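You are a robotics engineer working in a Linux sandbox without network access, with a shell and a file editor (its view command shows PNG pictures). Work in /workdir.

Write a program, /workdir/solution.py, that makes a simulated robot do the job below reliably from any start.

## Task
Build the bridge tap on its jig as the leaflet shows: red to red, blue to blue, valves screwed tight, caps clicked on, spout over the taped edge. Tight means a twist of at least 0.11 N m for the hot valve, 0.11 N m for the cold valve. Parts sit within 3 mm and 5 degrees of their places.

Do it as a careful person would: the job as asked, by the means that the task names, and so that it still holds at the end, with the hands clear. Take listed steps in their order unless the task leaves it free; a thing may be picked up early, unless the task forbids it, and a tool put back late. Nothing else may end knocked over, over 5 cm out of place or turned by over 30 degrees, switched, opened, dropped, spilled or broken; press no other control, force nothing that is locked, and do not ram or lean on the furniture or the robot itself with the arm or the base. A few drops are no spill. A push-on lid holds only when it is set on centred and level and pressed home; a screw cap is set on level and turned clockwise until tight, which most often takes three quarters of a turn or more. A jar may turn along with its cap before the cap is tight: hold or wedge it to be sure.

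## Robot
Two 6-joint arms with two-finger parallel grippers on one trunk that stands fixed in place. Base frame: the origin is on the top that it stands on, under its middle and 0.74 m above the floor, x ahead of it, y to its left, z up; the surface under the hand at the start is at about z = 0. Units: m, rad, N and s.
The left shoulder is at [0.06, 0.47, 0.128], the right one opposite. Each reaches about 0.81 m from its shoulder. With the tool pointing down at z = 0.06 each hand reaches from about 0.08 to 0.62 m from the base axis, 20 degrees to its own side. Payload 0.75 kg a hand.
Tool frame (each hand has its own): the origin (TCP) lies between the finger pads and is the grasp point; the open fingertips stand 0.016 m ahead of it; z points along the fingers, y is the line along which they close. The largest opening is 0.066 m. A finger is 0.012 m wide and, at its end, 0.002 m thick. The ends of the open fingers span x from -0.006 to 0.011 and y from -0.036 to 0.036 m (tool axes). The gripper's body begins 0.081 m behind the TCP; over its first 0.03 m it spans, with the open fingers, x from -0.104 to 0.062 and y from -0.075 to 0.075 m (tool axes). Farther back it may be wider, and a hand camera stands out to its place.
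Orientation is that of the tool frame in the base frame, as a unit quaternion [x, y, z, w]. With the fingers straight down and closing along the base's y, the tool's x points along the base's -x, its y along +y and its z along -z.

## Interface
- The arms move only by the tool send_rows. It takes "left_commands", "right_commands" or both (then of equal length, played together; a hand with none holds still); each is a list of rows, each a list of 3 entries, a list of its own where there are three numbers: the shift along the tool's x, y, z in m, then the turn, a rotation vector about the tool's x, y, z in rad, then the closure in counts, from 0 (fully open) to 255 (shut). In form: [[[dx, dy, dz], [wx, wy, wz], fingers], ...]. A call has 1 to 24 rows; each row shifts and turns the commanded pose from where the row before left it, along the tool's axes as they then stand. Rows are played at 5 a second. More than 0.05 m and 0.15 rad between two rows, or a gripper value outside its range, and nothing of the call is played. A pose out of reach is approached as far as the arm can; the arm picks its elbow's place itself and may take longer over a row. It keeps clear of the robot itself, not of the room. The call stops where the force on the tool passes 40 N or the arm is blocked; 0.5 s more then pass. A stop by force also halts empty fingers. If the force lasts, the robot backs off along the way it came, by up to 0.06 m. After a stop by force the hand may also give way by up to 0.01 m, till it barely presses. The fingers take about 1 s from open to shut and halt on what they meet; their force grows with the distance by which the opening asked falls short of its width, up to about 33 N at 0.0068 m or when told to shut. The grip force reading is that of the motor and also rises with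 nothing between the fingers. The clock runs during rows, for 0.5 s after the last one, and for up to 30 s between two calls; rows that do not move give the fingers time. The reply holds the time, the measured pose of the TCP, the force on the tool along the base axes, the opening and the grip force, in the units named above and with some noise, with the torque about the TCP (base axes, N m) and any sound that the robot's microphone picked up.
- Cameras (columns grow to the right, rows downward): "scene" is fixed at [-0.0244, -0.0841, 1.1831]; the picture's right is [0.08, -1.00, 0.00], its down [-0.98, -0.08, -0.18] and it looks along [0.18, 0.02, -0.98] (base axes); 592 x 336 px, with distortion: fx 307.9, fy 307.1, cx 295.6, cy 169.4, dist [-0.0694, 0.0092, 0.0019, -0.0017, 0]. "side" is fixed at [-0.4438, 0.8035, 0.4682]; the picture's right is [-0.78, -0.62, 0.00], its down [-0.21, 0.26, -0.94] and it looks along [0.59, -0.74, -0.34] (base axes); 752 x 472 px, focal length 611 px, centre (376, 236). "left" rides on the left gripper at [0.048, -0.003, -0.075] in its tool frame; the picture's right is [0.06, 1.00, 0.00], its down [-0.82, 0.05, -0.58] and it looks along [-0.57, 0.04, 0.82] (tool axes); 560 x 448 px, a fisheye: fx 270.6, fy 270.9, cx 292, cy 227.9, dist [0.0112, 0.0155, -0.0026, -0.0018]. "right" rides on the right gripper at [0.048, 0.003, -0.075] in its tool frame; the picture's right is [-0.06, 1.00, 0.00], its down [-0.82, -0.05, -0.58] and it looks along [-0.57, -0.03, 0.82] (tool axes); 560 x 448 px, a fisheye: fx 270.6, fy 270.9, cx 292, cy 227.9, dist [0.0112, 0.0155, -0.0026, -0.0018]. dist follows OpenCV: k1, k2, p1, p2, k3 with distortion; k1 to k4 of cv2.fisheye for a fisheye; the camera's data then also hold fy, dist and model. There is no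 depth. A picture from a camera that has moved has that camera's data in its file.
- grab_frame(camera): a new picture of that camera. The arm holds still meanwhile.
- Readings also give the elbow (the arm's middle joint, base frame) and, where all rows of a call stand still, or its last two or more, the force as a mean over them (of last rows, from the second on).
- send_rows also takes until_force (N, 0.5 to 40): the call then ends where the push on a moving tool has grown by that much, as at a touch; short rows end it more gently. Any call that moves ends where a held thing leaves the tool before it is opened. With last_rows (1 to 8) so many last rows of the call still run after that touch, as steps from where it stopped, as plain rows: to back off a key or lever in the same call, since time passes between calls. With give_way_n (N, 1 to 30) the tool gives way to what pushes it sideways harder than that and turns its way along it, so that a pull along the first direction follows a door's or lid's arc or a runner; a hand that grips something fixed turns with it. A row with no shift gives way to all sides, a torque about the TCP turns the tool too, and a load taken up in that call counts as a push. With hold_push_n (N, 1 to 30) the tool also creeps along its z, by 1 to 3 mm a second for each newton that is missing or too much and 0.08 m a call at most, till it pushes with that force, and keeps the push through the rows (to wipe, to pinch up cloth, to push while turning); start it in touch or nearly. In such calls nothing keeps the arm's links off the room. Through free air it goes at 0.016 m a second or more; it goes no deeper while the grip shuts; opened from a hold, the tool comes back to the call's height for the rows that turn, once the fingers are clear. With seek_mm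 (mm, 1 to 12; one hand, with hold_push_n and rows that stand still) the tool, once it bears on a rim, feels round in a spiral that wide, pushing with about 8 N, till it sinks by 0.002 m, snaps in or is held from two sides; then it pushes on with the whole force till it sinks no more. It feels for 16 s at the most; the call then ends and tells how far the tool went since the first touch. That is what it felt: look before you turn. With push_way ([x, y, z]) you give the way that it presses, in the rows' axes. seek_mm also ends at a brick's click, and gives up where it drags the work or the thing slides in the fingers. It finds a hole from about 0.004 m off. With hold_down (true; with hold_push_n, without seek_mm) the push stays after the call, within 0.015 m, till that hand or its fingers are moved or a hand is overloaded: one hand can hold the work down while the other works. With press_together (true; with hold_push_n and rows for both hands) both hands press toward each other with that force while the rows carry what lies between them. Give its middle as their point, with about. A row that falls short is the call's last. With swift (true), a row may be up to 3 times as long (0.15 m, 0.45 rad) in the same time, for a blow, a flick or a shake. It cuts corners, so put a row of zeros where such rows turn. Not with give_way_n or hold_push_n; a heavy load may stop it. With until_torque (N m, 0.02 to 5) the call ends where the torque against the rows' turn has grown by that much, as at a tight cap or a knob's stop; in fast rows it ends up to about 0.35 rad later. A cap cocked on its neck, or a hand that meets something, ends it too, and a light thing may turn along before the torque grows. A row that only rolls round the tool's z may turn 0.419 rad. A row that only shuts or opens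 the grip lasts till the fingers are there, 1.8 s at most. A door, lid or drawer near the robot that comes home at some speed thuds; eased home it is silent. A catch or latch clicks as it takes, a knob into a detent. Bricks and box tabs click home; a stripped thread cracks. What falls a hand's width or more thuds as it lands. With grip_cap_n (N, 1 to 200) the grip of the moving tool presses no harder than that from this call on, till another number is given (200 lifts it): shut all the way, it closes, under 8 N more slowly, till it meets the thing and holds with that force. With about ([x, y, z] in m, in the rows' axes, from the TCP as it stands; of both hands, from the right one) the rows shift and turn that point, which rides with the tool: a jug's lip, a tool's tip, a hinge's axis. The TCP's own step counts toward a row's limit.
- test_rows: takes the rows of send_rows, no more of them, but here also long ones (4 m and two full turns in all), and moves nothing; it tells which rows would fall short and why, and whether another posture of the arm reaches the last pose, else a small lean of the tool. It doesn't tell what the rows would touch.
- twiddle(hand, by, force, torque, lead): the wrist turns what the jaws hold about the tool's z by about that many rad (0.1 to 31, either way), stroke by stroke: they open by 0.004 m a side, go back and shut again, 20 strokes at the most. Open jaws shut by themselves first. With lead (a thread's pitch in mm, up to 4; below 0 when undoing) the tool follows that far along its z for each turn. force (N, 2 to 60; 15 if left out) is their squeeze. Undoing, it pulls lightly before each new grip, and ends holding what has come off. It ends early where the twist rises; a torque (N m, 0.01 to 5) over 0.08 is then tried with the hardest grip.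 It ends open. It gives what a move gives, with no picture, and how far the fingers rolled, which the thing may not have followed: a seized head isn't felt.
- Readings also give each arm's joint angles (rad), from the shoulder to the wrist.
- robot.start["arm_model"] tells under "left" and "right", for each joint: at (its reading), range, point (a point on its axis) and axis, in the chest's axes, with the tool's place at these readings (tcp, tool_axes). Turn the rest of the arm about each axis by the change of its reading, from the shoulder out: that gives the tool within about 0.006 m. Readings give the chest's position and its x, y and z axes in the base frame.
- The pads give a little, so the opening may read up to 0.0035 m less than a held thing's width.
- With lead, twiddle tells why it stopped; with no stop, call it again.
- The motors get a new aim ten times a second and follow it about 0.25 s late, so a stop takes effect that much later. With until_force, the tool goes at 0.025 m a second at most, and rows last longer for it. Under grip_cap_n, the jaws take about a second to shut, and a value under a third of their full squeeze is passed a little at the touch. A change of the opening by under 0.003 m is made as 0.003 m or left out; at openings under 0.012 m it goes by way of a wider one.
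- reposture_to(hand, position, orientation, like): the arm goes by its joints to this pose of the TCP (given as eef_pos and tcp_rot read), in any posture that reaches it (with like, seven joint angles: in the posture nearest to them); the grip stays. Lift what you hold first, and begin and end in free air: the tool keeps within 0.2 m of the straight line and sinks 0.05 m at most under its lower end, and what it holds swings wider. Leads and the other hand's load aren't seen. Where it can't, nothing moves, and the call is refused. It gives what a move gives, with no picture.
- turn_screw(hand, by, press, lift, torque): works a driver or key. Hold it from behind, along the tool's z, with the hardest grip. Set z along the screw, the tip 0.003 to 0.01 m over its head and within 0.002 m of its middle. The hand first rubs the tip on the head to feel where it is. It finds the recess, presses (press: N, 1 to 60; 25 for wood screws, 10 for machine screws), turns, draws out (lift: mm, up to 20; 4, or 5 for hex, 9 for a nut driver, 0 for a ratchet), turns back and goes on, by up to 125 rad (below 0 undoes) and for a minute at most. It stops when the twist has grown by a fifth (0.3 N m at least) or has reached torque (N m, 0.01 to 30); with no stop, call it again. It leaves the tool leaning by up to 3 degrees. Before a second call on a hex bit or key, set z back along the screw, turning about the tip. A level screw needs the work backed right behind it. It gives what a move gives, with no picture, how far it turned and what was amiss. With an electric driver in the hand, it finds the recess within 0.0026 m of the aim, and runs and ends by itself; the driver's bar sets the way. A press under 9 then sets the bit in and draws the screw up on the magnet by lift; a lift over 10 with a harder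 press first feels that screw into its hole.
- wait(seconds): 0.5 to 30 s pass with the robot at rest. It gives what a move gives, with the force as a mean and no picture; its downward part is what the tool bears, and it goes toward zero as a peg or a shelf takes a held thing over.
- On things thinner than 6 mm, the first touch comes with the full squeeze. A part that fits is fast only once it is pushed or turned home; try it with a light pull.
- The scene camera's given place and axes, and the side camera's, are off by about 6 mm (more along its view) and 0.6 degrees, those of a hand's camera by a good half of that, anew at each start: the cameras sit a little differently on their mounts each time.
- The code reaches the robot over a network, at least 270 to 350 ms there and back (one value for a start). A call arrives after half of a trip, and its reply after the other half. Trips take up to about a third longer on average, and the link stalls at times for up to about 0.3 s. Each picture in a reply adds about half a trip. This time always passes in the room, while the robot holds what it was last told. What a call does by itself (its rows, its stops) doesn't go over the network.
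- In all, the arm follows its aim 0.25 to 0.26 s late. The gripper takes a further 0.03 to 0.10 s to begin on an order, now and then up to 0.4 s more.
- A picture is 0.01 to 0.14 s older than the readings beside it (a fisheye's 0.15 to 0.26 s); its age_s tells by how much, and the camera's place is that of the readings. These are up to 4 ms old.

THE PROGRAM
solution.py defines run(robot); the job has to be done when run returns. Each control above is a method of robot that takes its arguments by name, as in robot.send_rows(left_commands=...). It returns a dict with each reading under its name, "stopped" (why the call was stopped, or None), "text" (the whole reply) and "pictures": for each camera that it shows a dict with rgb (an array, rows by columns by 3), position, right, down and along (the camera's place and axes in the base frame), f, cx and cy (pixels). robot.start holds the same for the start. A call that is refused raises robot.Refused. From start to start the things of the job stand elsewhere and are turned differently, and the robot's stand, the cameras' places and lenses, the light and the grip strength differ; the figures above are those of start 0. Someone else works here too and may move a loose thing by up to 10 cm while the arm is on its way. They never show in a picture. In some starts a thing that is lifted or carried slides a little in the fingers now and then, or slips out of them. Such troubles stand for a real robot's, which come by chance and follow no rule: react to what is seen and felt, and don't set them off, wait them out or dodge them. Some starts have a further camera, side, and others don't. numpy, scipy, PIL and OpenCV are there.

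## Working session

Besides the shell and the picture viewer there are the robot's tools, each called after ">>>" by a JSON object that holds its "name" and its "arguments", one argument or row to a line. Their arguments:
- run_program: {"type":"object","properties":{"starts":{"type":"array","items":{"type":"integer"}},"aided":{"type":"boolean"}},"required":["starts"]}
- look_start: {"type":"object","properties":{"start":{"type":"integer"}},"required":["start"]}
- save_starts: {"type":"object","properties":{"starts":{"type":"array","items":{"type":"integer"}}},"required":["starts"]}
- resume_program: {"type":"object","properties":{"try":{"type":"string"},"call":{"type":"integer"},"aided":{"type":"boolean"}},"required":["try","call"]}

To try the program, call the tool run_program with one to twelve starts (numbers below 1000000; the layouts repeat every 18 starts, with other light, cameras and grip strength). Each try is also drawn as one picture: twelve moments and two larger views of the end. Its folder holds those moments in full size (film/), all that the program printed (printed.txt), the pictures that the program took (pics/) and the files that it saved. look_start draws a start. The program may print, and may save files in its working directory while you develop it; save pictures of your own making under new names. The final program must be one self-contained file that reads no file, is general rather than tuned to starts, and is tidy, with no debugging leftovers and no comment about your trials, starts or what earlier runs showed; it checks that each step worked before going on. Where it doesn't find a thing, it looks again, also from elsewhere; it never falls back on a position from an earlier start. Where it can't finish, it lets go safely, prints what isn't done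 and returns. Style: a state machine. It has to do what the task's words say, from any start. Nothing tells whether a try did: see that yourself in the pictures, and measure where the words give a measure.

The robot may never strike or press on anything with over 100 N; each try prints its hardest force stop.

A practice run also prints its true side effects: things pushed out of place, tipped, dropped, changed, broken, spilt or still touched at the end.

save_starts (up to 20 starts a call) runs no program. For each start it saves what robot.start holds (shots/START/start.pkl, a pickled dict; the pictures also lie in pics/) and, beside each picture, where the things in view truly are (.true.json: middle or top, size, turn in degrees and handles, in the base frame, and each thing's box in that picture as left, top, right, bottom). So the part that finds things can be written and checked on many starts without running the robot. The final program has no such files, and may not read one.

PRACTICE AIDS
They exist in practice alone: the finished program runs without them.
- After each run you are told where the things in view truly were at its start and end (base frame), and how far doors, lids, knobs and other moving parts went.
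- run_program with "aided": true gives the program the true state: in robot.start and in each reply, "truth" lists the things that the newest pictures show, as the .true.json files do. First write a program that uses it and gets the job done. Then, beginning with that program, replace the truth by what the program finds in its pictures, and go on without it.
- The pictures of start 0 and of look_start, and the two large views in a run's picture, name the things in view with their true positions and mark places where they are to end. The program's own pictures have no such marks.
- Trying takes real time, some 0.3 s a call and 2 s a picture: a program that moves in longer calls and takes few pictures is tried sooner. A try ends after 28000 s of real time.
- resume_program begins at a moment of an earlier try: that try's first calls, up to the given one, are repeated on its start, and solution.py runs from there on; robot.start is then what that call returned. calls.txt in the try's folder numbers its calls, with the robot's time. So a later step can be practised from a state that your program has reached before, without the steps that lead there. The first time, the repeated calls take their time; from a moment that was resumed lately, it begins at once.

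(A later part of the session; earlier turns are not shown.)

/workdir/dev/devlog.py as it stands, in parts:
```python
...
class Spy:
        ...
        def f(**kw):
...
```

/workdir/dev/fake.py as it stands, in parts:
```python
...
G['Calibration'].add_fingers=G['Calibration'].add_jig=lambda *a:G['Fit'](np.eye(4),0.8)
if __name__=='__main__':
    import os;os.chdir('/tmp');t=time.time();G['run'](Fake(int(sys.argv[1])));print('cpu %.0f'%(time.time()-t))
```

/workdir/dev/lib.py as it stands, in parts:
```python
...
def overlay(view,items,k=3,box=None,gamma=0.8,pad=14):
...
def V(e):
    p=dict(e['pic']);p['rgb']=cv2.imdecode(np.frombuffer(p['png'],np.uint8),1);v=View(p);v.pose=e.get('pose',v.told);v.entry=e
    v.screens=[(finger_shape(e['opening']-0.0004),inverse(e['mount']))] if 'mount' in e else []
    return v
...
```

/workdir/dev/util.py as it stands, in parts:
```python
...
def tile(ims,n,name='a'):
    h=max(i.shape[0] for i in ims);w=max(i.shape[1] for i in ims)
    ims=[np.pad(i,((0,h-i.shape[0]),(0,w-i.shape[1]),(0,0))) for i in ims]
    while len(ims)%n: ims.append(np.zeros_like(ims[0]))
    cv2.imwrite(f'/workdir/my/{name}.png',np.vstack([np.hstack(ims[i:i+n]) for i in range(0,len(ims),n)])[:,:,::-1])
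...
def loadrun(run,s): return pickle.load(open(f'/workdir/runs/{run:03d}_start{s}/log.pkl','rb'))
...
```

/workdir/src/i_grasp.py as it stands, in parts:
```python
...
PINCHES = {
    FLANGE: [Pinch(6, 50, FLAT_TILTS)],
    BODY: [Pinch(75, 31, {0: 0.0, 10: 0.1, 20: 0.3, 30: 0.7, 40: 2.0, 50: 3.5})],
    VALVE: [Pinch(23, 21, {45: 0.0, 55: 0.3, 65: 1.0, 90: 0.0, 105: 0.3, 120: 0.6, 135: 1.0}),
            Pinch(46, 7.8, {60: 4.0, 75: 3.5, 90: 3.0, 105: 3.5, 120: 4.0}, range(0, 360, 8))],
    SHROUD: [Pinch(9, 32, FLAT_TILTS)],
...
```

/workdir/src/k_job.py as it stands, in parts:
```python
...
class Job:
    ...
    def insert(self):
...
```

>>> {"name": "run_program", "arguments": {
  "starts": [21,26,34,23,25,27,28,32],
  "aided": true
}}

```text
start 21: the program ran to its end; ended at 287 s after 135 calls; force stops 0; side effects: none; picture: runs/012_start21/film.png
truly, at the start (base frame, m): tap body middle [0.163, 0.297, 0.061], turned 8.0 degrees; base flange middle [0.433, 0.072, 0.008], turned 41.0 degrees; valve shroud middle [0.293, 0.459, 0.012], turned 138.0 degrees; cross handle middle [0.245, -0.148, 0.008], turned 45.0 degrees; base flange middle [0.35, 0.369, 0.008], turned 18.0 degrees; valve shroud middle [0.091, 0.229, 0.012], turned 157.0 degrees; cross handle middle [0.059, -0.149, 0.008], turned 20.0 degrees; bearing ring middle [0.131, -0.007, 0.005], turned 8.0 degrees; swan-neck spout middle [0.36, -0.239, 0.116], turned -88.0 degrees; hot valve middle [0.119, 0.016, 0.011], turned 110.0 degrees; red index cap middle [0.175, -0.056, 0.007], turned -157.0 degrees; cold valve middle [0.565, -0.22, 0.01], turned 95.0 degrees; blue index cap middle [0.252, -0.306, 0.007], turned 144.0 degrees; parts board middle [0.376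, -0.183, 0.025], turned -87.0 degrees; leaflet middle [0.599, 0.083, 0.133], turned -88.0 degrees
truly, at the end (base frame, m): tap body middle [0.29, 0.1, 0.107], turned -90.0 degrees; base flange middle [0.29, 0.01, 0.038], turned 15.0 degrees; valve shroud middle [0.293, 0.459, 0.012], turned 138.0 degrees; cross handle middle [0.245, -0.148, 0.008], turned 45.0 degrees; base flange middle [0.29, 0.19, 0.038], turned -15.0 degrees; valve shroud middle [0.091, 0.229, 0.012], turned 157.0 degrees; cross handle middle [0.059, -0.149, 0.008], turned 20.0 degrees; bearing ring middle [0.131, -0.007, 0.005], turned 8.0 degrees; swan-neck spout middle [0.36, -0.239, 0.116], turned -88.0 degrees; hot valve middle [0.119, 0.016, 0.011], turned 110.0 degrees; red index cap middle [0.175, -0.056, 0.007], turned -157.0 degrees; cold valve middle [0.565, -0.22, 0.01], turned 95.0 degrees; blue index cap middle [0.252, -0.306, 0.007], turned 144.0 degrees; parts board middle [0.376, -0.183, 0.025], turned -87.0 degrees
valve (red): the valve is not where it was
valve (red): the right arm cannot go straight to its goal
valve (red): the right arm cannot go straight to its goal
valve (red): the right arm cannot go straight to its goal
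valve (red): the right arm cannot go straight to its goal

start 26: the program ran to its end; ended at 806 s after 392 calls; force stops 0; side effects: none; picture: runs/012_start26/film.png
truly, at the start (base frame, m): tap body middle [0.405, 0.318, 0.061], turned 81.0 degrees; base flange middle [0.304, 0.253, 0.008], turned 159.0 degrees; valve shroud middle [0.128, 0.035, 0.012], turned -178.0 degrees; cross handle middle [0.138, -0.222, 0.008], turned 78.0 degrees; base flange middle [0.146, 0.142, 0.008], turned -101.0 degrees; valve shroud middle [0.146, -0.026, 0.012], turned -153.0 degrees; cross handle middle [0.03, -0.264, 0.008], turned -163.0 degrees; bearing ring middle [0.123, -0.099, 0.005], turned 92.0 degrees; swan-neck spout middle [0.378, -0.392, 0.116], turned -89.0 degrees; hot valve middle [0.211, -0.092, 0.01], turned -98.0 degrees; red index cap middle [0.337, -0.195, 0.007], turned 11.0 degrees; cold valve middle [0.441, -0.172, 0.01], turned -136.0 degrees; blue index cap middle [0.207, -0.22, 0.007], turned 144.0 degrees; parts board middle [0.395, -0.337, 0.025], turned -89.0 degrees; leaflet middle [0.594, -0.005, 0.133], turned -90.0 degrees; mug middle [0.65, -0.6, 0.048], turned -160.0 degrees
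truly, at the end (base frame, m): tap body middle [0.29, 0.0, 0.107], turned -90.0 degrees; base flange middle [0.29, 0.09, 0.038], turned 149.0 degrees; valve shroud middle [0.29, 0.09, 0.153], turned -165.0 degrees; cross handle middle [0.138, -0.222, 0.008], turned 78.0 degrees; base flange middle [0.29, -0.091, 0.038], turned -120.0 degrees; valve shroud middle [0.29, -0.09, 0.153], turned -165.0 degrees; cross handle middle [0.03, -0.264, 0.008], turned -163.0 degrees; bearing ring middle [0.123, -0.099, 0.005], turned 92.0 degrees; swan-neck spout middle [0.378, -0.392, 0.116], turned -89.0 degrees; hot valve middle [0.29, 0.09, 0.156], turned 73.0 degrees; red index cap middle [0.337, -0.195, 0.007], turned 11.0 degrees; cold valve middle [0.29, -0.09, 0.156], turned 164.0 degrees; blue index cap middle [0.207, -0.22, 0.007], turned 144.0 degrees; parts board middle [0.395, -0.337, 0.025], turned -89.0 degrees
tap body: the left arm did not arrive (stopped in row 1 (left hand): the held thing left the tool; the commanded pose is now the measured one)
cross handle (red): the cross handle is not where it was
cross handle (red): the cross handle is not where it was
cross handle (red): the cross handle is not where it was
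cross handle (red): the cross handle is not where it was
cross handle (red): the cross handle is not where it was

start 34: the program ran to its end; ended at 900 s after 428 calls; force stops 0; side effects: none; picture: runs/012_start34/film.png
truly, at the start (base frame, m): tap body middle [0.432, 0.278, 0.061], turned 128.0 degrees; base flange middle [0.478, 0.028, 0.008], turned 125.0 degrees; valve shroud middle [0.133, -0.125, 0.012], turned 127.0 degrees; cross handle middle [0.242, -0.272, 0.008], turned -128.0 degrees; base flange middle [0.215, 0.188, 0.008], turned 25.0 degrees; valve shroud middle [0.49, 0.109, 0.012], turned -147.0 degrees; cross handle middle [0.248, -0.178, 0.008], turned 80.0 degrees; bearing ring middle [0.201, 0.027, 0.005], turned -43.0 degrees; swan-neck spout middle [0.412, -0.345, 0.116], turned -90.0 degrees; hot valve middle [0.368, -0.164, 0.01], turned 174.0 degrees; red index cap middle [0.395, -0.423, 0.007], turned 58.0 degrees; cold valve middle [0.506, -0.075, 0.01], turned -79.0 degrees; blue index cap middle [0.264, -0.417, 0.007], turned 61.0 degrees; parts board middle [0.43, -0.29, 0.025], turned -90.0 degrees; leaflet middle [0.65, 0.172, 0.133], turned -93.0 degrees
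truly, at the end (base frame, m): tap body middle [0.34, 0.0, 0.107], turned -90.0 degrees; base flange middle [0.34, -0.09, 0.038], turned 121.0 degrees; valve shroud middle [0.34, -0.09, 0.153], turned 105.0 degrees; cross handle middle [0.242, -0.272, 0.008], turned -128.0 degrees; base flange middle [0.34, 0.09, 0.038], turned 45.0 degrees; valve shroud middle [0.341, 0.09, 0.153], turned -165.0 degrees; cross handle middle [0.258, -0.197, 0.008], turned 126.0 degrees; bearing ring middle [0.201, 0.027, 0.005], turned -43.0 degrees; swan-neck spout middle [0.412, -0.345, 0.116], turned -90.0 degrees; hot valve middle [0.34, 0.09, 0.156], turned -68.0 degrees; red index cap middle [0.395, -0.423, 0.007], turned 58.0 degrees; cold valve middle [0.34, -0.09, 0.156], turned -56.0 degrees; blue index cap middle [0.264, -0.417, 0.007], turned 61.0 degrees; parts board middle [0.43, -0.29, 0.025], turned -90.0 degrees
tap body: the part has shifted in the fingers
cross handle (red): the part is not between the fingers
cross handle (red): the part is not between the fingers
cross handle (red): the part is not between the fingers
cross handle (red): the part is not between the fingers
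cross handle (red): the cross handle is not where it was

start 23: the program ran to its end; ended at 281 s after 143 calls; force stops 0; side effects: none; picture: runs/012_start23/film.png
truly, at the start (base frame, m): tap body middle [0.495, 0.411, 0.061], turned 6.0 degrees; base flange middle [0.169, 0.021, 0.008], turned -9.0 degrees; valve shroud middle [0.119, 0.168, 0.012], turned -61.0 degrees; cross handle middle [0.285, -0.265, 0.008], turned -92.0 degrees; base flange middle [0.232, 0.2, 0.008], turned 26.0 degrees; valve shroud middle [0.295, 0.341, 0.012], turned 160.0 degrees; cross handle middle [0.076, -0.196, 0.008], turned -154.0 degrees; bearing ring middle [0.198, 0.092, 0.005], turned -53.0 degrees; swan-neck spout middle [0.395, -0.336, 0.116], turned -94.0 degrees; hot valve middle [0.478, -0.44, 0.01], turned 14.0 degrees; red index cap middle [0.199, -0.288, 0.007], turned 0.0 degrees; cold valve middle [0.237, -0.08, 0.01], turned 32.0 degrees; blue index cap middle [0.442, 0.084, 0.007], turned -135.0 degrees; parts board middle [0.416, -0.282, 0.025], turned -93.0 degrees; leaflet middle [0.654, 0.035, 0.133], turned -92.0 degrees
truly, at the end (base frame, m): tap body middle [0.495, 0.411, 0.061], turned 6.0 degrees; base flange middle [0.169, 0.021, 0.008], turned -9.0 degrees; valve shroud middle [0.119, 0.168, 0.012], turned -61.0 degrees; cross handle middle [0.285, -0.265, 0.008], turned -92.0 degrees; base flange middle [0.341, 0.087, 0.082], turned 23.0 degrees; valve shroud middle [0.295, 0.341, 0.012], turned 160.0 degrees; cross handle middle [0.076, -0.196, 0.008], turned -154.0 degrees; bearing ring middle [0.198, 0.092, 0.005], turned -53.0 degrees; swan-neck spout middle [0.395, -0.336, 0.116], turned -94.0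 degrees; hot valve middle [0.478, -0.44, 0.01], turned 14.0 degrees; red index cap middle [0.199, -0.288, 0.007], turned 0.0 degrees; cold valve middle [0.237, -0.08, 0.01], turned 32.0 degrees; blue index cap middle [0.442, 0.084, 0.007], turned -135.0 degrees; parts board middle [0.416, -0.282, 0.025], turned -93.0 degrees
base flange (red): the part has shifted in the fingers
base flange (red): no hand can bring the base flange to its place
base flange (red): no hand can bring the base flange to its place
base flange (red): no hand can bring the base flange to its place
base flange (red): no hand can bring the base flange to its place

start 25: the program ran to its end; ended at 1052 s after 489 calls; force stops 0; side effects: none; picture: runs/012_start25/film.png
truly, at the start (base frame, m): tap body middle [0.025, 0.21, 0.061], turned -72.0 degrees; base flange middle [0.354, 0.161, 0.008], turned 49.0 degrees; valve shroud middle [0.247, 0.16, 0.012], turned 109.0 degrees; cross handle middle [0.229, -0.377, 0.008], turned 107.0 degrees; base flange middle [0.198, 0.264, 0.008], turned -114.0 degrees; valve shroud middle [0.151, -0.03, 0.012], turned -144.0 degrees; cross handle middle [0.387, -0.116, 0.008], turned 171.0 degrees; bearing ring middle [0.422, 0.056, 0.005], turned -44.0 degrees; swan-neck spout middle [0.393, -0.411, 0.116], turned -100.0 degrees; hot valve middle [0.396, -0.208, 0.01], turned -11.0 degrees; red index cap middle [0.192, -0.187, 0.007], turned 93.0 degrees; cold valve middle [0.432, -0.033, 0.01], turned 63.0 degrees; blue index cap middle [0.084, 0.039, 0.007], turned 145.0 degrees; parts board middle [0.42, -0.36, 0.025], turned -99.0 degrees; leaflet middle [0.591, 0.051, 0.133], turned -91.0 degrees
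truly, at the end (base frame, m): tap body middle [0.29, -0.05, 0.107], turned -90.0 degrees; base flange middle [0.29, -0.14, 0.038], turned 93.0 degrees; valve shroud middle [0.29, 0.039, 0.153], turned 120.0 degrees; cross handle middle [0.29, -0.141, 0.172], turned 5.0 degrees; base flange middle [0.29, 0.04, 0.038], turned -120.0 degrees; valve shroud middle [0.289, -0.14, 0.153], turned -171.0 degrees; cross handle middle [0.29, 0.039, 0.172], turned 101.0 degrees; bearing ring middle [0.289, -0.051, 0.136], turned -45.0 degrees; swan-neck spout middle [0.233, -0.05, 0.235], turned -90.0 degrees; hot valve middle [0.29, 0.04, 0.156], turned -66.0 degrees; red index cap middle [0.29, 0.04, 0.187], turned 166.0 degrees; cold valve middle [0.29, -0.14, 0.156], turned 149.0 degrees; blue index cap middle [0.29, -0.14, 0.187], turned -52.0 degrees; parts board middle [0.419, -0.36, 0.025], turned -100.0 degrees

start 27: the program ran to its end; ended at 1083 s after 507 calls; force stops 0; side effects: none; picture: runs/012_start27/film.png
truly, at the start (base frame, m): tap body middle [0.312, 0.455, 0.061], turned -85.0 degrees; base flange middle [0.091, 0.061, 0.008], turned 21.0 degrees; valve shroud middle [0.353, 0.188, 0.012], turned 109.0 degrees; cross handle middle [0.457, -0.05, 0.008], turned 100.0 degrees; base flange middle [0.451, 0.166, 0.008], turned -58.0 degrees; valve shroud middle [0.189, 0.036, 0.012], turned 102.0 degrees; cross handle middle [0.153, -0.058, 0.008], turned 100.0 degrees; bearing ring middle [0.484, 0.083, 0.005], turned -82.0 degrees; swan-neck spout middle [0.391, -0.324, 0.116], turned -86.0 degrees; hot valve middle [0.425, -0.488, 0.01], turned -107.0 degrees; red index cap middle [0.274, -0.331, 0.007], turned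 141.0 degrees; cold valve middle [0.095, -0.141, 0.01], turned -55.0 degrees; blue index cap middle [0.164, 0.088, 0.007], turned 56.0 degrees; parts board middle [0.405, -0.268, 0.025], turned -86.0 degrees; leaflet middle [0.653, -0.043, 0.133], turned -91.0 degrees
truly, at the end (base frame, m): tap body middle [0.34, 0.0, 0.107], turned -90.0 degrees; base flange middle [0.34, -0.09, 0.038], turned 15.0 degrees; valve shroud middle [0.34, 0.089, 0.153], turned -31.0 degrees; cross handle middle [0.34, 0.089, 0.172], turned 120.0 degrees; base flange middle [0.34, 0.09, 0.038], turned -91.0 degrees; valve shroud middle [0.34, -0.09, 0.153], turned 76.0 degrees; cross handle middle [0.34, -0.091, 0.172], turned 99.0 degrees; bearing ring middle [0.34, -0.001, 0.136], turned -105.0 degrees; swan-neck spout middle [0.283, -0.001, 0.235], turned -89.0 degrees; hot valve middle [0.34, 0.09, 0.156], turned -166.0 degrees; red index cap middle [0.34, 0.09, 0.187], turned -91.0 degrees; cold valve middle [0.34, -0.09, 0.156], turned -74.0 degrees; blue index cap middle [0.34, -0.09, 0.187], turned 33.0 degrees; parts board middle [0.403, -0.269, 0.025], turned -87.0 degrees

start 28: the program ran to its end; ended at 1143 s after 540 calls; force stops 0; side effects: none; picture: runs/012_start28/film.png
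truly, at the start (base frame, m): tap body middle [0.339, 0.333, 0.061], turned -169.0 degrees; base flange middle [0.444, 0.088, 0.008], turned -141.0 degrees; valve shroud middle [0.165, 0.036, 0.012], turned 16.0 degrees; cross handle middle [0.392, -0.002, 0.008], turned -93.0 degrees; base flange middle [0.106, 0.332, 0.008], turned 137.0 degrees; valve shroud middle [0.221, 0.427, 0.012], turned -169.0 degrees; cross handle middle [0.094, -0.256, 0.008], turned -99.0 degrees; bearing ring middle [0.444, 0.197, 0.005], turned -99.0 degrees; swan-neck spout middle [0.333, -0.289, 0.116], turned -92.0 degrees; hot valve middle [0.559, -0.201, 0.01], turned -98.0 degrees; red index cap middle [0.199, -0.233, 0.007], turned 115.0 degrees; cold valve middle [0.443, -0.088, 0.01], turned -156.0 degrees; blue index cap middle [0.141, -0.121, 0.007], turned 158.0 degrees; parts board middle [0.353, -0.235, 0.025], turned -92.0 degrees; leaflet middle [0.611, 0.086, 0.133], turned -91.0 degrees
truly, at the end (base frame, m): tap body middle [0.29, 0.05, 0.107], turned -90.0 degrees; base flange middle [0.29, -0.04, 0.038], turned -150.0 degrees; valve shroud middle [0.29, -0.039, 0.153], turned 31.0 degrees; cross handle middle [0.29, 0.14, 0.172], turned 179.0 degrees; base flange middle [0.29, 0.14, 0.038], turned 149.0 degrees; valve shroud middle [0.291, 0.141, 0.153], turned 150.0 degrees; cross handle middle [0.29, -0.039, 0.172], turned 90.0 degrees; bearing ring middle [0.29, 0.051, 0.136], turned -121.0 degrees; swan-neck spout middle [0.233, 0.05, 0.235], turned -90.0 degrees; hot valve middle [0.29, 0.14, 0.156], turned -103.0 degrees; red index cap middle [0.29, 0.14, 0.187], turned 119.0 degrees; cold valve middle [0.29, -0.04, 0.156], turned -44.0 degrees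; blue index cap middle [0.29, -0.04, 0.187], turned 134.0 degrees; parts board middle [0.353, -0.236, 0.025], turned -93.0 degrees
valve shroud (red): the valve shroud is not where it was
cross handle (blue): the cross handle is not where it was
cross handle (blue): the cross handle is not where it was
cross handle (blue): the cross handle is not where it was
cross handle (blue): the cross handle is not where it was

start 32: the program ran to its end; ended at 830 s after 400 calls; force stops 0; side effects: none; picture: runs/012_start32/film.png
truly, at the start (base frame, m): tap body middle [0.435, 0.297, 0.061], turned -60.0 degrees; base flange middle [0.221, 0.158, 0.008], turned -86.0 degrees; valve shroud middle [0.225, 0.349, 0.012], turned 131.0 degrees; cross handle middle [0.206, -0.054, 0.008], turned -43.0 degrees; base flange middle [0.418, 0.46, 0.008], turned 129.0 degrees; valve shroud middle [0.061, 0.16, 0.012], turned 153.0 degrees; cross handle middle [0.473, 0.1, 0.008], turned -96.0 degrees; bearing ring middle [0.327, 0.379, 0.005], turned 151.0 degrees; swan-neck spout middle [0.41, -0.25, 0.116], turned -103.0 degrees; hot valve middle [0.486, -0.024, 0.01], turned -155.0 degrees; red index cap middle [0.3, -0.165, 0.007], turned -114.0 degrees; cold valve middle [0.134, -0.086, 0.01], turned -99.0 degrees; blue index cap middle [0.26, -0.35, 0.007], turned -157.0 degrees; parts board middle [0.44, -0.2, 0.025], turned -103.0 degrees; leaflet middle [0.644, 0.221, 0.133], turned -87.0 degrees
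truly, at the end (base frame, m): tap body middle [0.34, 0.1, 0.107], turned -90.0 degrees; base flange middle [0.34, 0.01, 0.038], turned -135.0 degrees; valve shroud middle [0.34, 0.19, 0.153], turned -91.0 degrees; cross handle middle [0.206, -0.054, 0.008], turned -43.0 degrees; base flange middle [0.34, 0.19, 0.038], turned 44.0 degrees; valve shroud middle [0.34, 0.009, 0.153], turned -180.0 degrees; cross handle middle [0.34, 0.19, 0.172], turned -87.0 degrees; bearing ring middle [0.327, 0.379, 0.005], turned 151.0 degrees; swan-neck spout middle [0.41, -0.25, 0.116], turned -103.0 degrees; hot valve middle [0.34, 0.19, 0.156], turned -111.0 degrees; red index cap middle [0.3, -0.165, 0.007], turned -114.0 degrees; cold valve middle [0.34, 0.01, 0.156], turned -179.0 degrees; blue index cap middle [0.26, -0.35, 0.007], turned -157.0 degrees; parts board middle [0.44, -0.2, 0.025], turned -103.0 degrees
cross handle (red): the cross handle is not where it was
cross handle (red): the cross handle is not where it was
cross handle (blue): the cross handle is not where it was
cross handle (blue): the cross handle is not where it was
cross handle (blue): the cross handle is not where it was
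cross handle (blue): the cross handle is not where it was
cross handle (blue): the cross handle is not where it was
```

```bash
cd /workdir; grep -hE "entered" runs/012_*/trace.txt | awk '{print $2}' | sort | uniq -c; grep -c seek_mm runs/012_*/trace.txt; grep -E "TIGHTEN" runs/012_*/trace.txt | cut -c 10-; for s in 25 27 28; do grep TRUTH runs/012_start$s/trace.txt; echo; done
```

```text
     70 insert
      1 withdraw
runs/012_start21/trace.txt:0
runs/012_start23/trace.txt:1
runs/012_start25/trace.txt:4
runs/012_start26/trace.txt:0
runs/012_start27/trace.txt:5
runs/012_start28/trace.txt:1
runs/012_start32/trace.txt:1
runs/012_start34/trace.txt:1
start25/trace.txt:  TIGHTEN True [0.15, 0.16, 0.2, 0.19, 0.27, 0.2, 0.23, 0.24] 0.0182
start25/trace.txt:  TIGHTEN True [0.14, 0.21, 0.23, 0.41] 0.0182
start26/trace.txt:  TIGHTEN True [0.11, 0.15, 0.19, 0.18, 0.23, 0.18, 0.21, 0.27, 0.37] 0.018
start26/trace.txt:  TIGHTEN True [0.16, 0.17, 0.17, 0.22, 0.24, 0.21, 0.23, 0.21, 0.35] 0.018
start27/trace.txt:  TIGHTEN True [0.15, 0.19, 0.2, 0.18, 0.22, 0.18, 0.24, 0.21, 0.35] 0.0181
start27/trace.txt:  TIGHTEN True [0.16, 0.17, 0.21, 0.19, 0.2, 0.24, 0.22, 0.36] 0.0181
start28/trace.txt:  TIGHTEN True [0.18, 0.22, 0.21, 0.2, 0.23, 0.23, 0.22, 0.21, 0.42] 0.018
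start28/trace.txt:  TIGHTEN True [0.15, 0.15, 0.18, 0.18, 0.21, 0.21, 0.23, 0.2, 0.2, 0.39] 0.0184
start32/trace.txt:  TIGHTEN True [0.16, 0.2, 0.2, 0.21, 0.22, 0.23, 0.19, 0.26, 0.41] 0.0183
start32/trace.txt:  TIGHTEN True [0.19, 0.15, 0.22, 0.2, 0.21, 0.24, 0.28] 0.018
start34/trace.txt:  TIGHTEN True [0.11, 0.11, 0.17, 0.16, 0.21, 0.23, 0.16, 0.21, 0.23, 0.25, 0.27] 0.0181
start34/trace.txt:  TIGHTEN True [0.17, 0.16, 0.15, 0.15, 0.21, 0.2, 0.23, 0.23, 0.27] 0.0181
  TRUTH base flange [290.  40.  38.] [0.03, 0.046] yaw -121.0 tilt 0 seen [-0.2  0.  -0.3  0.9 -0.5  0. ]
  TRUTH base flange [ 290. -140.   38.] [0.03, 0.046] yaw 90.0 tilt 0 seen [-0.1  0.1  0.1 -0.2  0.  -0. ]
  TRUTH tap body [290. -50. 107.] [0.046, 0.168] yaw -90.0 tilt 0 seen [ 0.2  0.3 -0.1  0.1 -0.3 -0.1]
  TRUTH hot valve [290.  40. 156.] [0.125, 0.187] yaw -66.0 tilt 0 seen [-0.5 -0.3  0.6 -0.   0.4  0.5]
  TRUTH cold valve [ 290. -140.  156.] [0.125, 0.187] yaw 149.0 tilt 0 seen [-0.2 -0.2  0.3  0.2 -0.2  3.5]
  TRUTH valve shroud [290.  39. 153.] [0.141, 0.164] yaw 105.0 tilt 0 seen [-0.2  0.1  0.3 -1.2  0.4 -0. ]
  TRUTH valve shroud [ 289. -140.  153.] [0.141, 0.164] yaw -166.0 tilt 0 seen [ 0.3 -0.2  0.5  0.1  1.3 -0. ]
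  TRUTH cross handle [290.  40. 172.] [0.164, 0.18] yaw 90.0 tilt 0 seen [ 0.  -0.1  0.3  0.5  0.3  0.1]
  TRUTH cross handle [ 290. -141.  172.] [0.164, 0.18] yaw 7.0 tilt 0 seen [ 0.2 -0.4  0.2  0.4 -0.7  6.9]
  TRUTH red index cap [290.  39. 187.] [0.18, 0.194] yaw 166.0 tilt 0 seen [0.1 0.1 0.4 0.1 0.2 0. ]
  TRUTH blue index cap [ 290. -140.  187.] [0.18, 0.194] yaw -52.0 tilt 0 seen [-0.1 -0.3  0.9  0.1  0.   0. ]
  TRUTH bearing ring [290. -51. 136.] [0.131, 0.14] yaw -45.0 tilt 0 seen [ 0.  -0.4  0.1 -0.   0.1 -0. ]
  TRUTH swan-neck spout [233. -50. 235.] [0.136, 0.333] yaw -90.0 tilt 2 seen [-0.4 -0.4 -1.3 -0.1  2.2 -1.3]

  TRUTH base flange [340.  89.  38.] [0.03, 0.046] yaw -90.0 tilt 0 seen [ 0.4 -0.1  0.4  0.7  0.5 -0. ]
  TRUTH base flange [340. -90.  38.] [0.03, 0.046] yaw 15.0 tilt 0 seen [ 0.6  0.4 -0.1  0.5  0.  -0. ]
  TRUTH tap body [340.   0. 107.] [0.046, 0.168] yaw -90.0 tilt 0 seen [ 0.4  0.3 -0.1  0.1 -0.3  0. ]
  TRUTH hot valve [340.  90. 156.] [0.125, 0.187] yaw -167.0 tilt 0 seen [ 0.2 -0.   0.5 -0.3 -0.1  3.3]
  TRUTH cold valve [340. -90. 156.] [0.125, 0.187] yaw -74.0 tilt 0 seen [-0.  -0.4  0.5 -0.2 -0.4  2.9]
  TRUTH valve shroud [340.  90. 153.] [0.141, 0.164] yaw -30.0 tilt 0 seen [ 0.1 -0.3  0.2  0.5 -1.6 -0. ]
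  TRUTH valve shroud [339. -91. 153.] [0.141, 0.164] yaw 75.0 tilt 0 seen [-0.3  0.4 -5.7 -0.4 -0.4  0. ]
  TRUTH cross handle [340.  90. 172.] [0.164, 0.18] yaw -179.0 tilt 0 seen [ 0.  -0.3  0.1 -0.2 -0.8  1.1]
  TRUTH cross handle [340. -90. 172.] [0.164, 0.18] yaw 90.0 tilt 0 seen [-0.2  0.3 -0.2  0.4 -0.7 -0.2]
  TRUTH red index cap [340.  90. 187.] [0.18, 0.194] yaw -91.0 tilt 0 seen [ 0.  -0.   0.4  0.4  0.1  0. ]
  TRUTH blue index cap [340. -90. 187.] [0.18, 0.194] yaw 33.0 tilt 0 seen [-0.2  0.2  0.7  0.5  0.   0. ]
  TRUTH bearing ring [340.   0. 136.] [0.131, 0.14] yaw -105.0 tilt 0 seen [ 0.3  0.   0.3 -0.2  0.1 -0. ]
  TRUTH swan-neck spout [283.  -1. 235.] [0.136, 0.333] yaw -89.0 tilt 2 seen [-0.3 -0.4 -0.7  0.2  2.1  0.6]

  TRUTH base flange [290. 140.  38.] [0.03, 0.046] yaw 149.0 tilt 0 seen [ 0.1 -0.5  1.2  1.7  0.1  0. ]
  TRUTH base flange [290. -40.  38.] [0.03, 0.046] yaw -153.0 tilt 0 seen [-0.3  0.3  0.3  0.4 -0.2 -0. ]
  TRUTH tap body [290.  50. 107.] [0.046, 0.168] yaw -90.0 tilt 0 seen [-0.1  0.5 -0.1 -0.   0.1  0. ]
  TRUTH hot valve [290. 140. 156.] [0.125, 0.187] yaw -104.0 tilt 0 seen [-0.2 -0.2 -0.4 -0.4 -0.2  3.2]
  TRUTH cold valve [290. -40. 156.] [0.125, 0.187] yaw -45.0 tilt 0 seen [ 0.1 -0.  -0.3  0.2 -0.5  2.8]
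  TRUTH valve shroud [290. 140. 153.] [0.141, 0.164] yaw 149.0 tilt 0 seen [-0.2 -0.1 -0.6  0.6 -0.1  0. ]
  TRUTH valve shroud [290. -39. 153.] [0.141, 0.164] yaw 30.0 tilt 0 seen [-0.4  0.2  0.6 -1.  -0.2  0. ]
  TRUTH cross handle [290. 140. 172.] [0.164, 0.18] yaw 180.0 tilt 0 seen [ 0.6  0.3  0.7 -0.7  0.4 -0.2]
  TRUTH cross handle [290. -39. 172.] [0.164, 0.18] yaw 90.0 tilt 0 seen [-0.1  0.3  0.6  0.4 -0.4 -0.3]
  TRUTH red index cap [290. 140. 187.] [0.18, 0.194] yaw 119.0 tilt 0 seen [0.3 0.2 0.6 0.2 0.3 0. ]
  TRUTH blue index cap [290. -40. 187.] [0.18, 0.194] yaw 134.0 tilt 0 seen [ 0.   0.2  0.2 -0.4 -0.2  0. ]
  TRUTH bearing ring [290.  51. 136.] [0.131, 0.14] yaw -120.0 tilt 0 seen [-0.4 -0.1  0.2  0.4 -0.6  0. ]
  TRUTH swan-neck spout [233.  50. 235.] [0.136, 0.333] yaw -90.0 tilt 2 seen [-0.2 -0.3 -1.3  0.1  2.3 -0. ]
```

```bash
cd /workdir && tail -n 32 runs/012_start23/trace.txt | cut -c 1-260; echo; grep -B6 -A14 -m1 TROUBLE runs/012_start21/trace.txt | cut -c 1-260
```

```text
  #104 {'hold_push_n': 5} [] F=[-1.2, 2.3, 5.0] w=0.049 z=0.0507
  #105 {'hold_push_n': 12} [] F=[-3.4, 4.0, 8.0] w=0.0489 z=0.0506
  #106 fit base flange 0.62 n=199 sur=0.3 d=[0.  0.1 0.2] r=[-0.  -0.4 -0.4]
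[107 t=228] align:base flange (red)
  #108 fit base flange 0.86 n=199 sur=0.3 d=[-0.1 -0.1 -0.2] r=[0.2 0.5 0.4]
  #108 fit assembly 0.87 n=158 sur=0.6 d=[0.5 0.1 0.1] r=[0. 0. 0.]
  settle 5x [ 1.5 -0.4  3.2] [-0.2  0.4  0.5] [ 0.3  0.1 -0.2]
[114 t=237] enter:base flange (red)
  settle 1x [-0.2  0.4 11.5] [ 0.4 -0.5  5.8] [0.5 0.4 0.3]
  settle 1x [ 0.4 -0.5  4.8] [ 0.3 -0.3  0.7] [0.9 0.7 0.2]
  entered insert depth 5.3
[116 t=240] insert:base flange (red)
  #121 {'hold_push_n': 5} [] F=[9.3, -17.1, 7.5] w=0.037 z=0.0507
  #122 {'hold_push_n': 12} [] F=[7.0, -15.4, 12.3] w=0.037 z=0.0506
  #123 fit base flange 0.14 n=170 sur=2.6 d=[ 1.1 -1.6  5.9] r=[-1.  -0.1 -0.1]
  TROUBLE the part has shifted in the fingers
[125 t=256] search:base flange (red)
  SEARCH [('base flange', [0.169, 0.021, 0.008], [0.0, 0.016], -9.0, 0), ('base flange', [0.341, 0.087, 0.082], [0.064, 0.101], 23.0, 24)]
[128 t=263] plan:base flange (red)
  TROUBLE no hand can bring the base flange to its place
[130 t=266] search:base flange (red)
  SEARCH [('base flange', [0.169, 0.021, 0.008], [0.0, 0.016], -9.0, 0), ('base flange', [0.341, 0.087, 0.082], [0.064, 0.101], 23.0, 24)]
[133 t=269] plan:base flange (red)
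  TROUBLE no hand can bring the base flange to its place
[135 t=272] search:base flange (red)
  SEARCH [('base flange', [0.169, 0.021, 0.008], [0.0, 0.016], -9.0, 0), ('base flange', [0.341, 0.087, 0.082], [0.064, 0.101], 23.0, 24)]
[138 t=275] plan:base flange (red)
  TROUBLE no hand can bring the base flange to its place
[140 t=279] search:base flange (red)
  SEARCH [('base flange', [0.169, 0.021, 0.008], [0.0, 0.016], -9.0, 0), ('base flange', [0.341, 0.087, 0.082], [0.064, 0.101], 23.0, 24)]
[143 t=281] plan:base flange (red)
  TROUBLE no hand can bring the base flange to its place

  #125 fit tap body 0.18 n=346 sur=0.8 d=[-0.5 -0.1  0.1] r=[-0.4  0.1  0.1]
  TRUTH tap body [290. 100. 107.] [0.046, 0.168] yaw -90.0 tilt 0 seen [-0.   0.1 -0.2 -0.  -0.3 -0.1]
[125 t=262] plan:valve (red)
  right tilt 65 price 3.7 final True w 21+15
[125 t=262] approach:valve (red)
  #131 fit valve 0.28 n=141 sur=1.4 d=[-7.8 -0.   1.7] r=[-2.  -1.2 -7.6]
  TROUBLE the valve is not where it was
[131 t=282] recover:valve (red)
  TROUBLE the right arm cannot go straight to its goal
[132 t=284] recover:valve (red)
  TROUBLE the right arm cannot go straight to its goal
[133 t=285] recover:valve (red)
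  TROUBLE the right arm cannot go straight to its goal
[134 t=286] recover:valve (red)
  TROUBLE the right arm cannot go straight to its goal
```

```bash
cd /workdir && head -n -31 runs/012_start23/trace.txt | cut -c 1-230
```

```text
[36 t=86] survey:
jig [343.3   0.7   0. ] [ 19.9   7.8  -4.  -59.6 -19.4 -15.    2.3   0.2  -5.6   2.7   2.8  -0.1  -0.7  -1.   -1.1   4.   -7.9  -0.3] [  2.1  -1.   -1.1 -11.8  -8.6 -46.5   2.3   0.2   4.   -2.9   0.2  -1.3   0.6   1.1  -0.4   1.3
[56 t=131] plan:base flange (red)
  left tilt 0 price 0.1 final True w 50+15
[56 t=131] approach:base flange (red)
  #60 fit base flange 0.74 n=209 sur=0.8 d=[ 4.   1.4 -0.4] r=[-0.  0. -0.]
[60 t=143] grasp:base flange (red)
  settle 0x [-0.3 -0.2 -1.6] [-0.3 -0.2 -1.6] [ 0.2  0.3 -0.2]
  settle 1x [-0.5  1.1  1.1] [-0.2 -0.2  0.8] [-0.  -0.   0.3]
  width 49.0 F [ 0.6 -0.7 -4.8]
[66 t=156] align:base flange (red)
  #67 fit base flange 0.79 n=200 sur=0.5 d=[-0.5  0.5  0.1] r=[-0.6 -0.2  0. ]
  #67 fit assembly 0.90 n=147 sur=0.7 d=[ 0.5 -0.4  0.2] r=[-0. -0. -0.]
  settle 1x [-0.2  1.5  1.1] [-0.4 -0.1  0.9] [-0.3  0.2  0. ]
[69 t=160] enter:base flange (red)
  settle 1x [-0.4 -0.1 11.9] [ 0.6 -0.2  3.2] [ 0.5  0.5 -0. ]
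  entered insert depth 3.8
[70 t=162] insert:base flange (red)
  #73 {'hold_push_n': 5} [] F=[-0.1, -1.9, 8.9] w=0.049 z=0.088
  #74 {'hold_push_n': 12} [] F=[0.1, -2.6, 11.2] w=0.049 z=0.0878
  #75 fit base flange 0.81 n=199 sur=4.9 d=[-2.5  4.3  8.3] r=[15.4  8.2  0.1]
[76 t=173] align:base flange (red)
  #77 fit base flange 0.80 n=201 sur=0.2 d=[ 0.  -0.   0.1] r=[-0.6 -0.4 -0.1]
  #77 fit assembly 0.88 n=137 sur=0.4 d=[ 0.1 -0.3  0.2] r=[-0. -0. -0.]
  settle 4x [-0.9 -0.6 -2.9] [-0.1  0.1  0.4] [ 0.2 -0.1 -0.5]
[82 t=182] enter:base flange (red)
  settle 1x [-0.1  0.1 11.4] [ 0.  -0.3  4.8] [ 0.6  0.3 -0.3]
  settle 1x [ 0.  -0.3  3.8] [0.2 0.3 3.2] [ 0.7  0.4 -0. ]
  #85 {'hold_push_n': 8, 'seek_mm': 3} ['the left tool went since the first touch: [-0.0005, 0.001, -0.0085]', 'stopped in row 7 (left hand): it sank and bears again, or is held from two sides'] F=[-1.0, 1.0, 3.0] w=0.0489 z=0.083
  entered insert depth 11.4
[85 t=190] insert:base flange (red)
  #88 {'hold_push_n': 5} [] F=[-1.5, 4.1, 7.9] w=0.049 z=0.051
  #89 {'hold_push_n': 12} [] F=[-2.9, 6.0, 10.2] w=0.049 z=0.051
  #90 fit base flange 0.60 n=199 sur=0.3 d=[-0.1  0.2  0.3] r=[ 1.2  0.6 -0.1]
[91 t=202] align:base flange (red)
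  #92 fit base flange 0.88 n=199 sur=0.1 d=[-0.  -0.1 -0.1] r=[0.  0.2 0.2]
  #92 fit assembly 0.87 n=146 sur=0.4 d=[0.3 0.  0.1] r=[0. 0. 0.]
  settle 6x [-1.2 -0.6  2.9] [-0.1 -0.2 -0.6] [ 0.2 -0.1  0.1]
[99 t=212] enter:base flange (red)
  settle 1x [-0.1 -0.2 10.4] [0.1 0.2 0.4] [1.  0.5 0.1]
  entered insert depth 6.6
[100 t=214] insert:base flange (red)
  #104 {'hold_push_n': 5} [] F=[-1.2, 2.3, 5.0] w=0.049 z=0.0507
```

View /workdir/runs/012_start23/film.png

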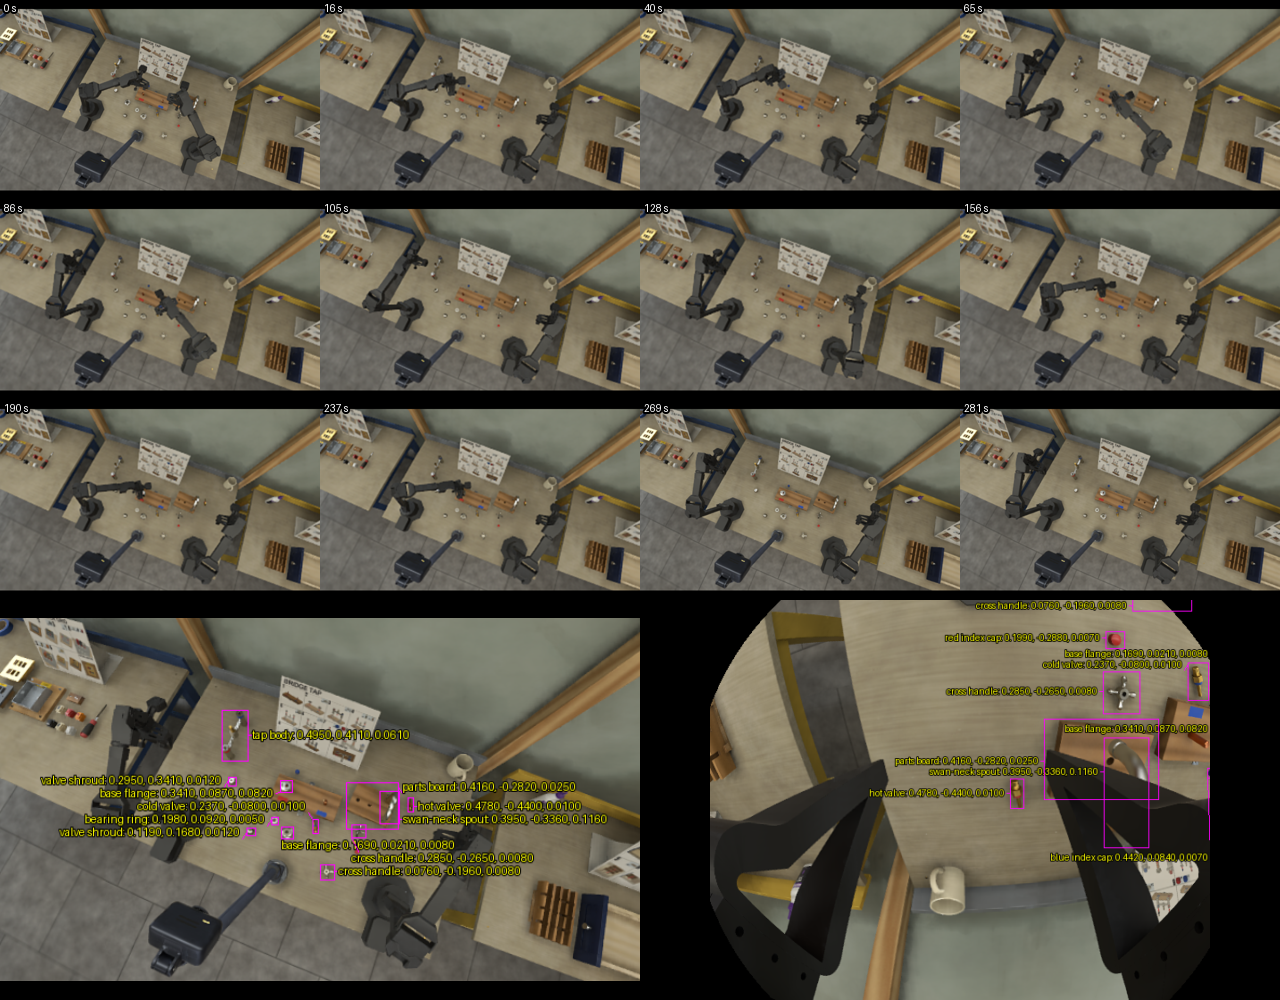

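```bash
cd /workdir && cat > dev/show.py <<'E'
import sys; sys.path.insert(0,'/workdir/dev')
from lib import *
KN={k.name:k for k in PINCHES}
def show(run,s,ns,k=2,full=False,cols=4):
    L=loadrun(run,s)['log'];ims=[]
    for e in L:
        if e['n'] in ns and e['kind']=='pic':
            v=V(e);items=[(KN[f['name']].shape,f['pose']) for f in e['fits'] if f['name'] in KN][:1]
            im=v.rgb.copy() if full or not items else overlay(v,items,k,pad=45)
            im=np.ascontiguousarray(im);cv2.putText(im,f"{s}#{e['n']}",(3,14),0,0.5,(255,255,0),1);ims.append(im)
    return ims
if __name__=='__main__':
    run=int(sys.argv[1]);ims=[];full='full' in sys.argv;cols=next((int(a[1:]) for a in sys.argv if a[0]=='c'),4);k=next((float(a[1:]) for a in sys.argv if a[0]=='k'),2)
    for a in sys.argv[2:]:
        if ':' in a:
            s,ns=a.split(':');ims+=show(run,int(s),[int(n) for n in ns.split(',')],k,full)
    tile(ims,cols)
E
python3 dev/show.py 12 23:67,75,77,90,108,123 c3 k1.8; python3 - <<'E'
import sys; sys.path.insert(0,'/workdir/dev')
from util import *
L=loadrun(12,23)['log']
for e in L:
    if 66<=e['n']<=92 and e['kind']!='pic':
        t=[t for t in e['truth'] if t['name']=='base flange' and t['centre'][2]>0.02]
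        print(e['n'],e['r']['left_eef_pos'],e['r']['left_contact_force'],[(x['centre'],x['tilt']) for x in t])
E
```

```text
66 [0.34, 0.0909, 0.1264] [-1.6, 1.5, -0.8] [([0.338, 0.089, 0.112], 0)]
68 [0.3419, 0.0914, 0.1073] [-2.7, 2.3, -0.8] [([0.34, 0.09, 0.093], 1)]
69 [0.3418, 0.09, 0.1072] [-0.9, 0.5, -0.2] [([0.34, 0.088, 0.093], 0)]
70 [0.3429, 0.0896, 0.0985] [-2.6, 4.2, 4.5] [([0.341, 0.088, 0.085], 7)]
71 [0.3438, 0.0878, 0.0904] [-3.0, 3.4, 13.1] [([0.341, 0.088, 0.082], 19)]
72 [0.3438, 0.0877, 0.0881] [-1.0, 3.0, 24.8] [([0.341, 0.088, 0.082], 18)]
73 [0.3439, 0.0877, 0.088] [-0.1, -1.9, 8.9] [([0.341, 0.088, 0.082], 17)]
74 [0.3439, 0.0877, 0.0878] [0.1, -2.6, 11.2] [([0.341, 0.088, 0.082], 16)]
76 [0.343, 0.0902, 0.1038] [0.3, 0.9, -1.3] [([0.34, 0.091, 0.098], 18)]
78 [0.3435, 0.0889, 0.0961] [2.7, -4.3, -0.6] [([0.339, 0.088, 0.089], 1)]
79 [0.3437, 0.0895, 0.0967] [3.0, -3.6, -0.7] [([0.339, 0.089, 0.09], 1)]
80 [0.3448, 0.0904, 0.0987] [2.8, -2.8, -1.6] [([0.34, 0.089, 0.092], 1)]
81 [0.3429, 0.0906, 0.0987] [1.1, -2.5, -1.3] [([0.339, 0.09, 0.092], 1)]
82 [0.3442, 0.0896, 0.0994] [0.8, -2.7, -2.6] [([0.34, 0.089, 0.092], 1)]
83 [0.3444, 0.0891, 0.0928] [-4.0, 4.8, 2.0] [([0.34, 0.088, 0.086], 1)]
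84 [0.3446, 0.0897, 0.0922] [-5.5, 8.0, 4.1] [([0.34, 0.089, 0.085], 2)]
85 [0.3446, 0.0909, 0.0836] [-1.0, 1.0, 3.0] [([0.34, 0.09, 0.077], 6)]
86 [0.3447, 0.0912, 0.064] [1.5, 0.8, 1.3] [([0.34, 0.09, 0.057], 3)]
87 [0.345, 0.0908, 0.0509] [-2.6, 7.5, 14.4] [([0.34, 0.09, 0.044], 2)]
88 [0.345, 0.0908, 0.051] [-1.5, 4.1, 7.9] [([0.34, 0.09, 0.044], 2)]
89 [0.3451, 0.0907, 0.051] [-2.9, 6.0, 10.2] [([0.34, 0.09, 0.044], 1)]
91 [0.3442, 0.0887, 0.1088] [0.1, 0.0, -2.5] [([0.34, 0.088, 0.102], 2)]
```

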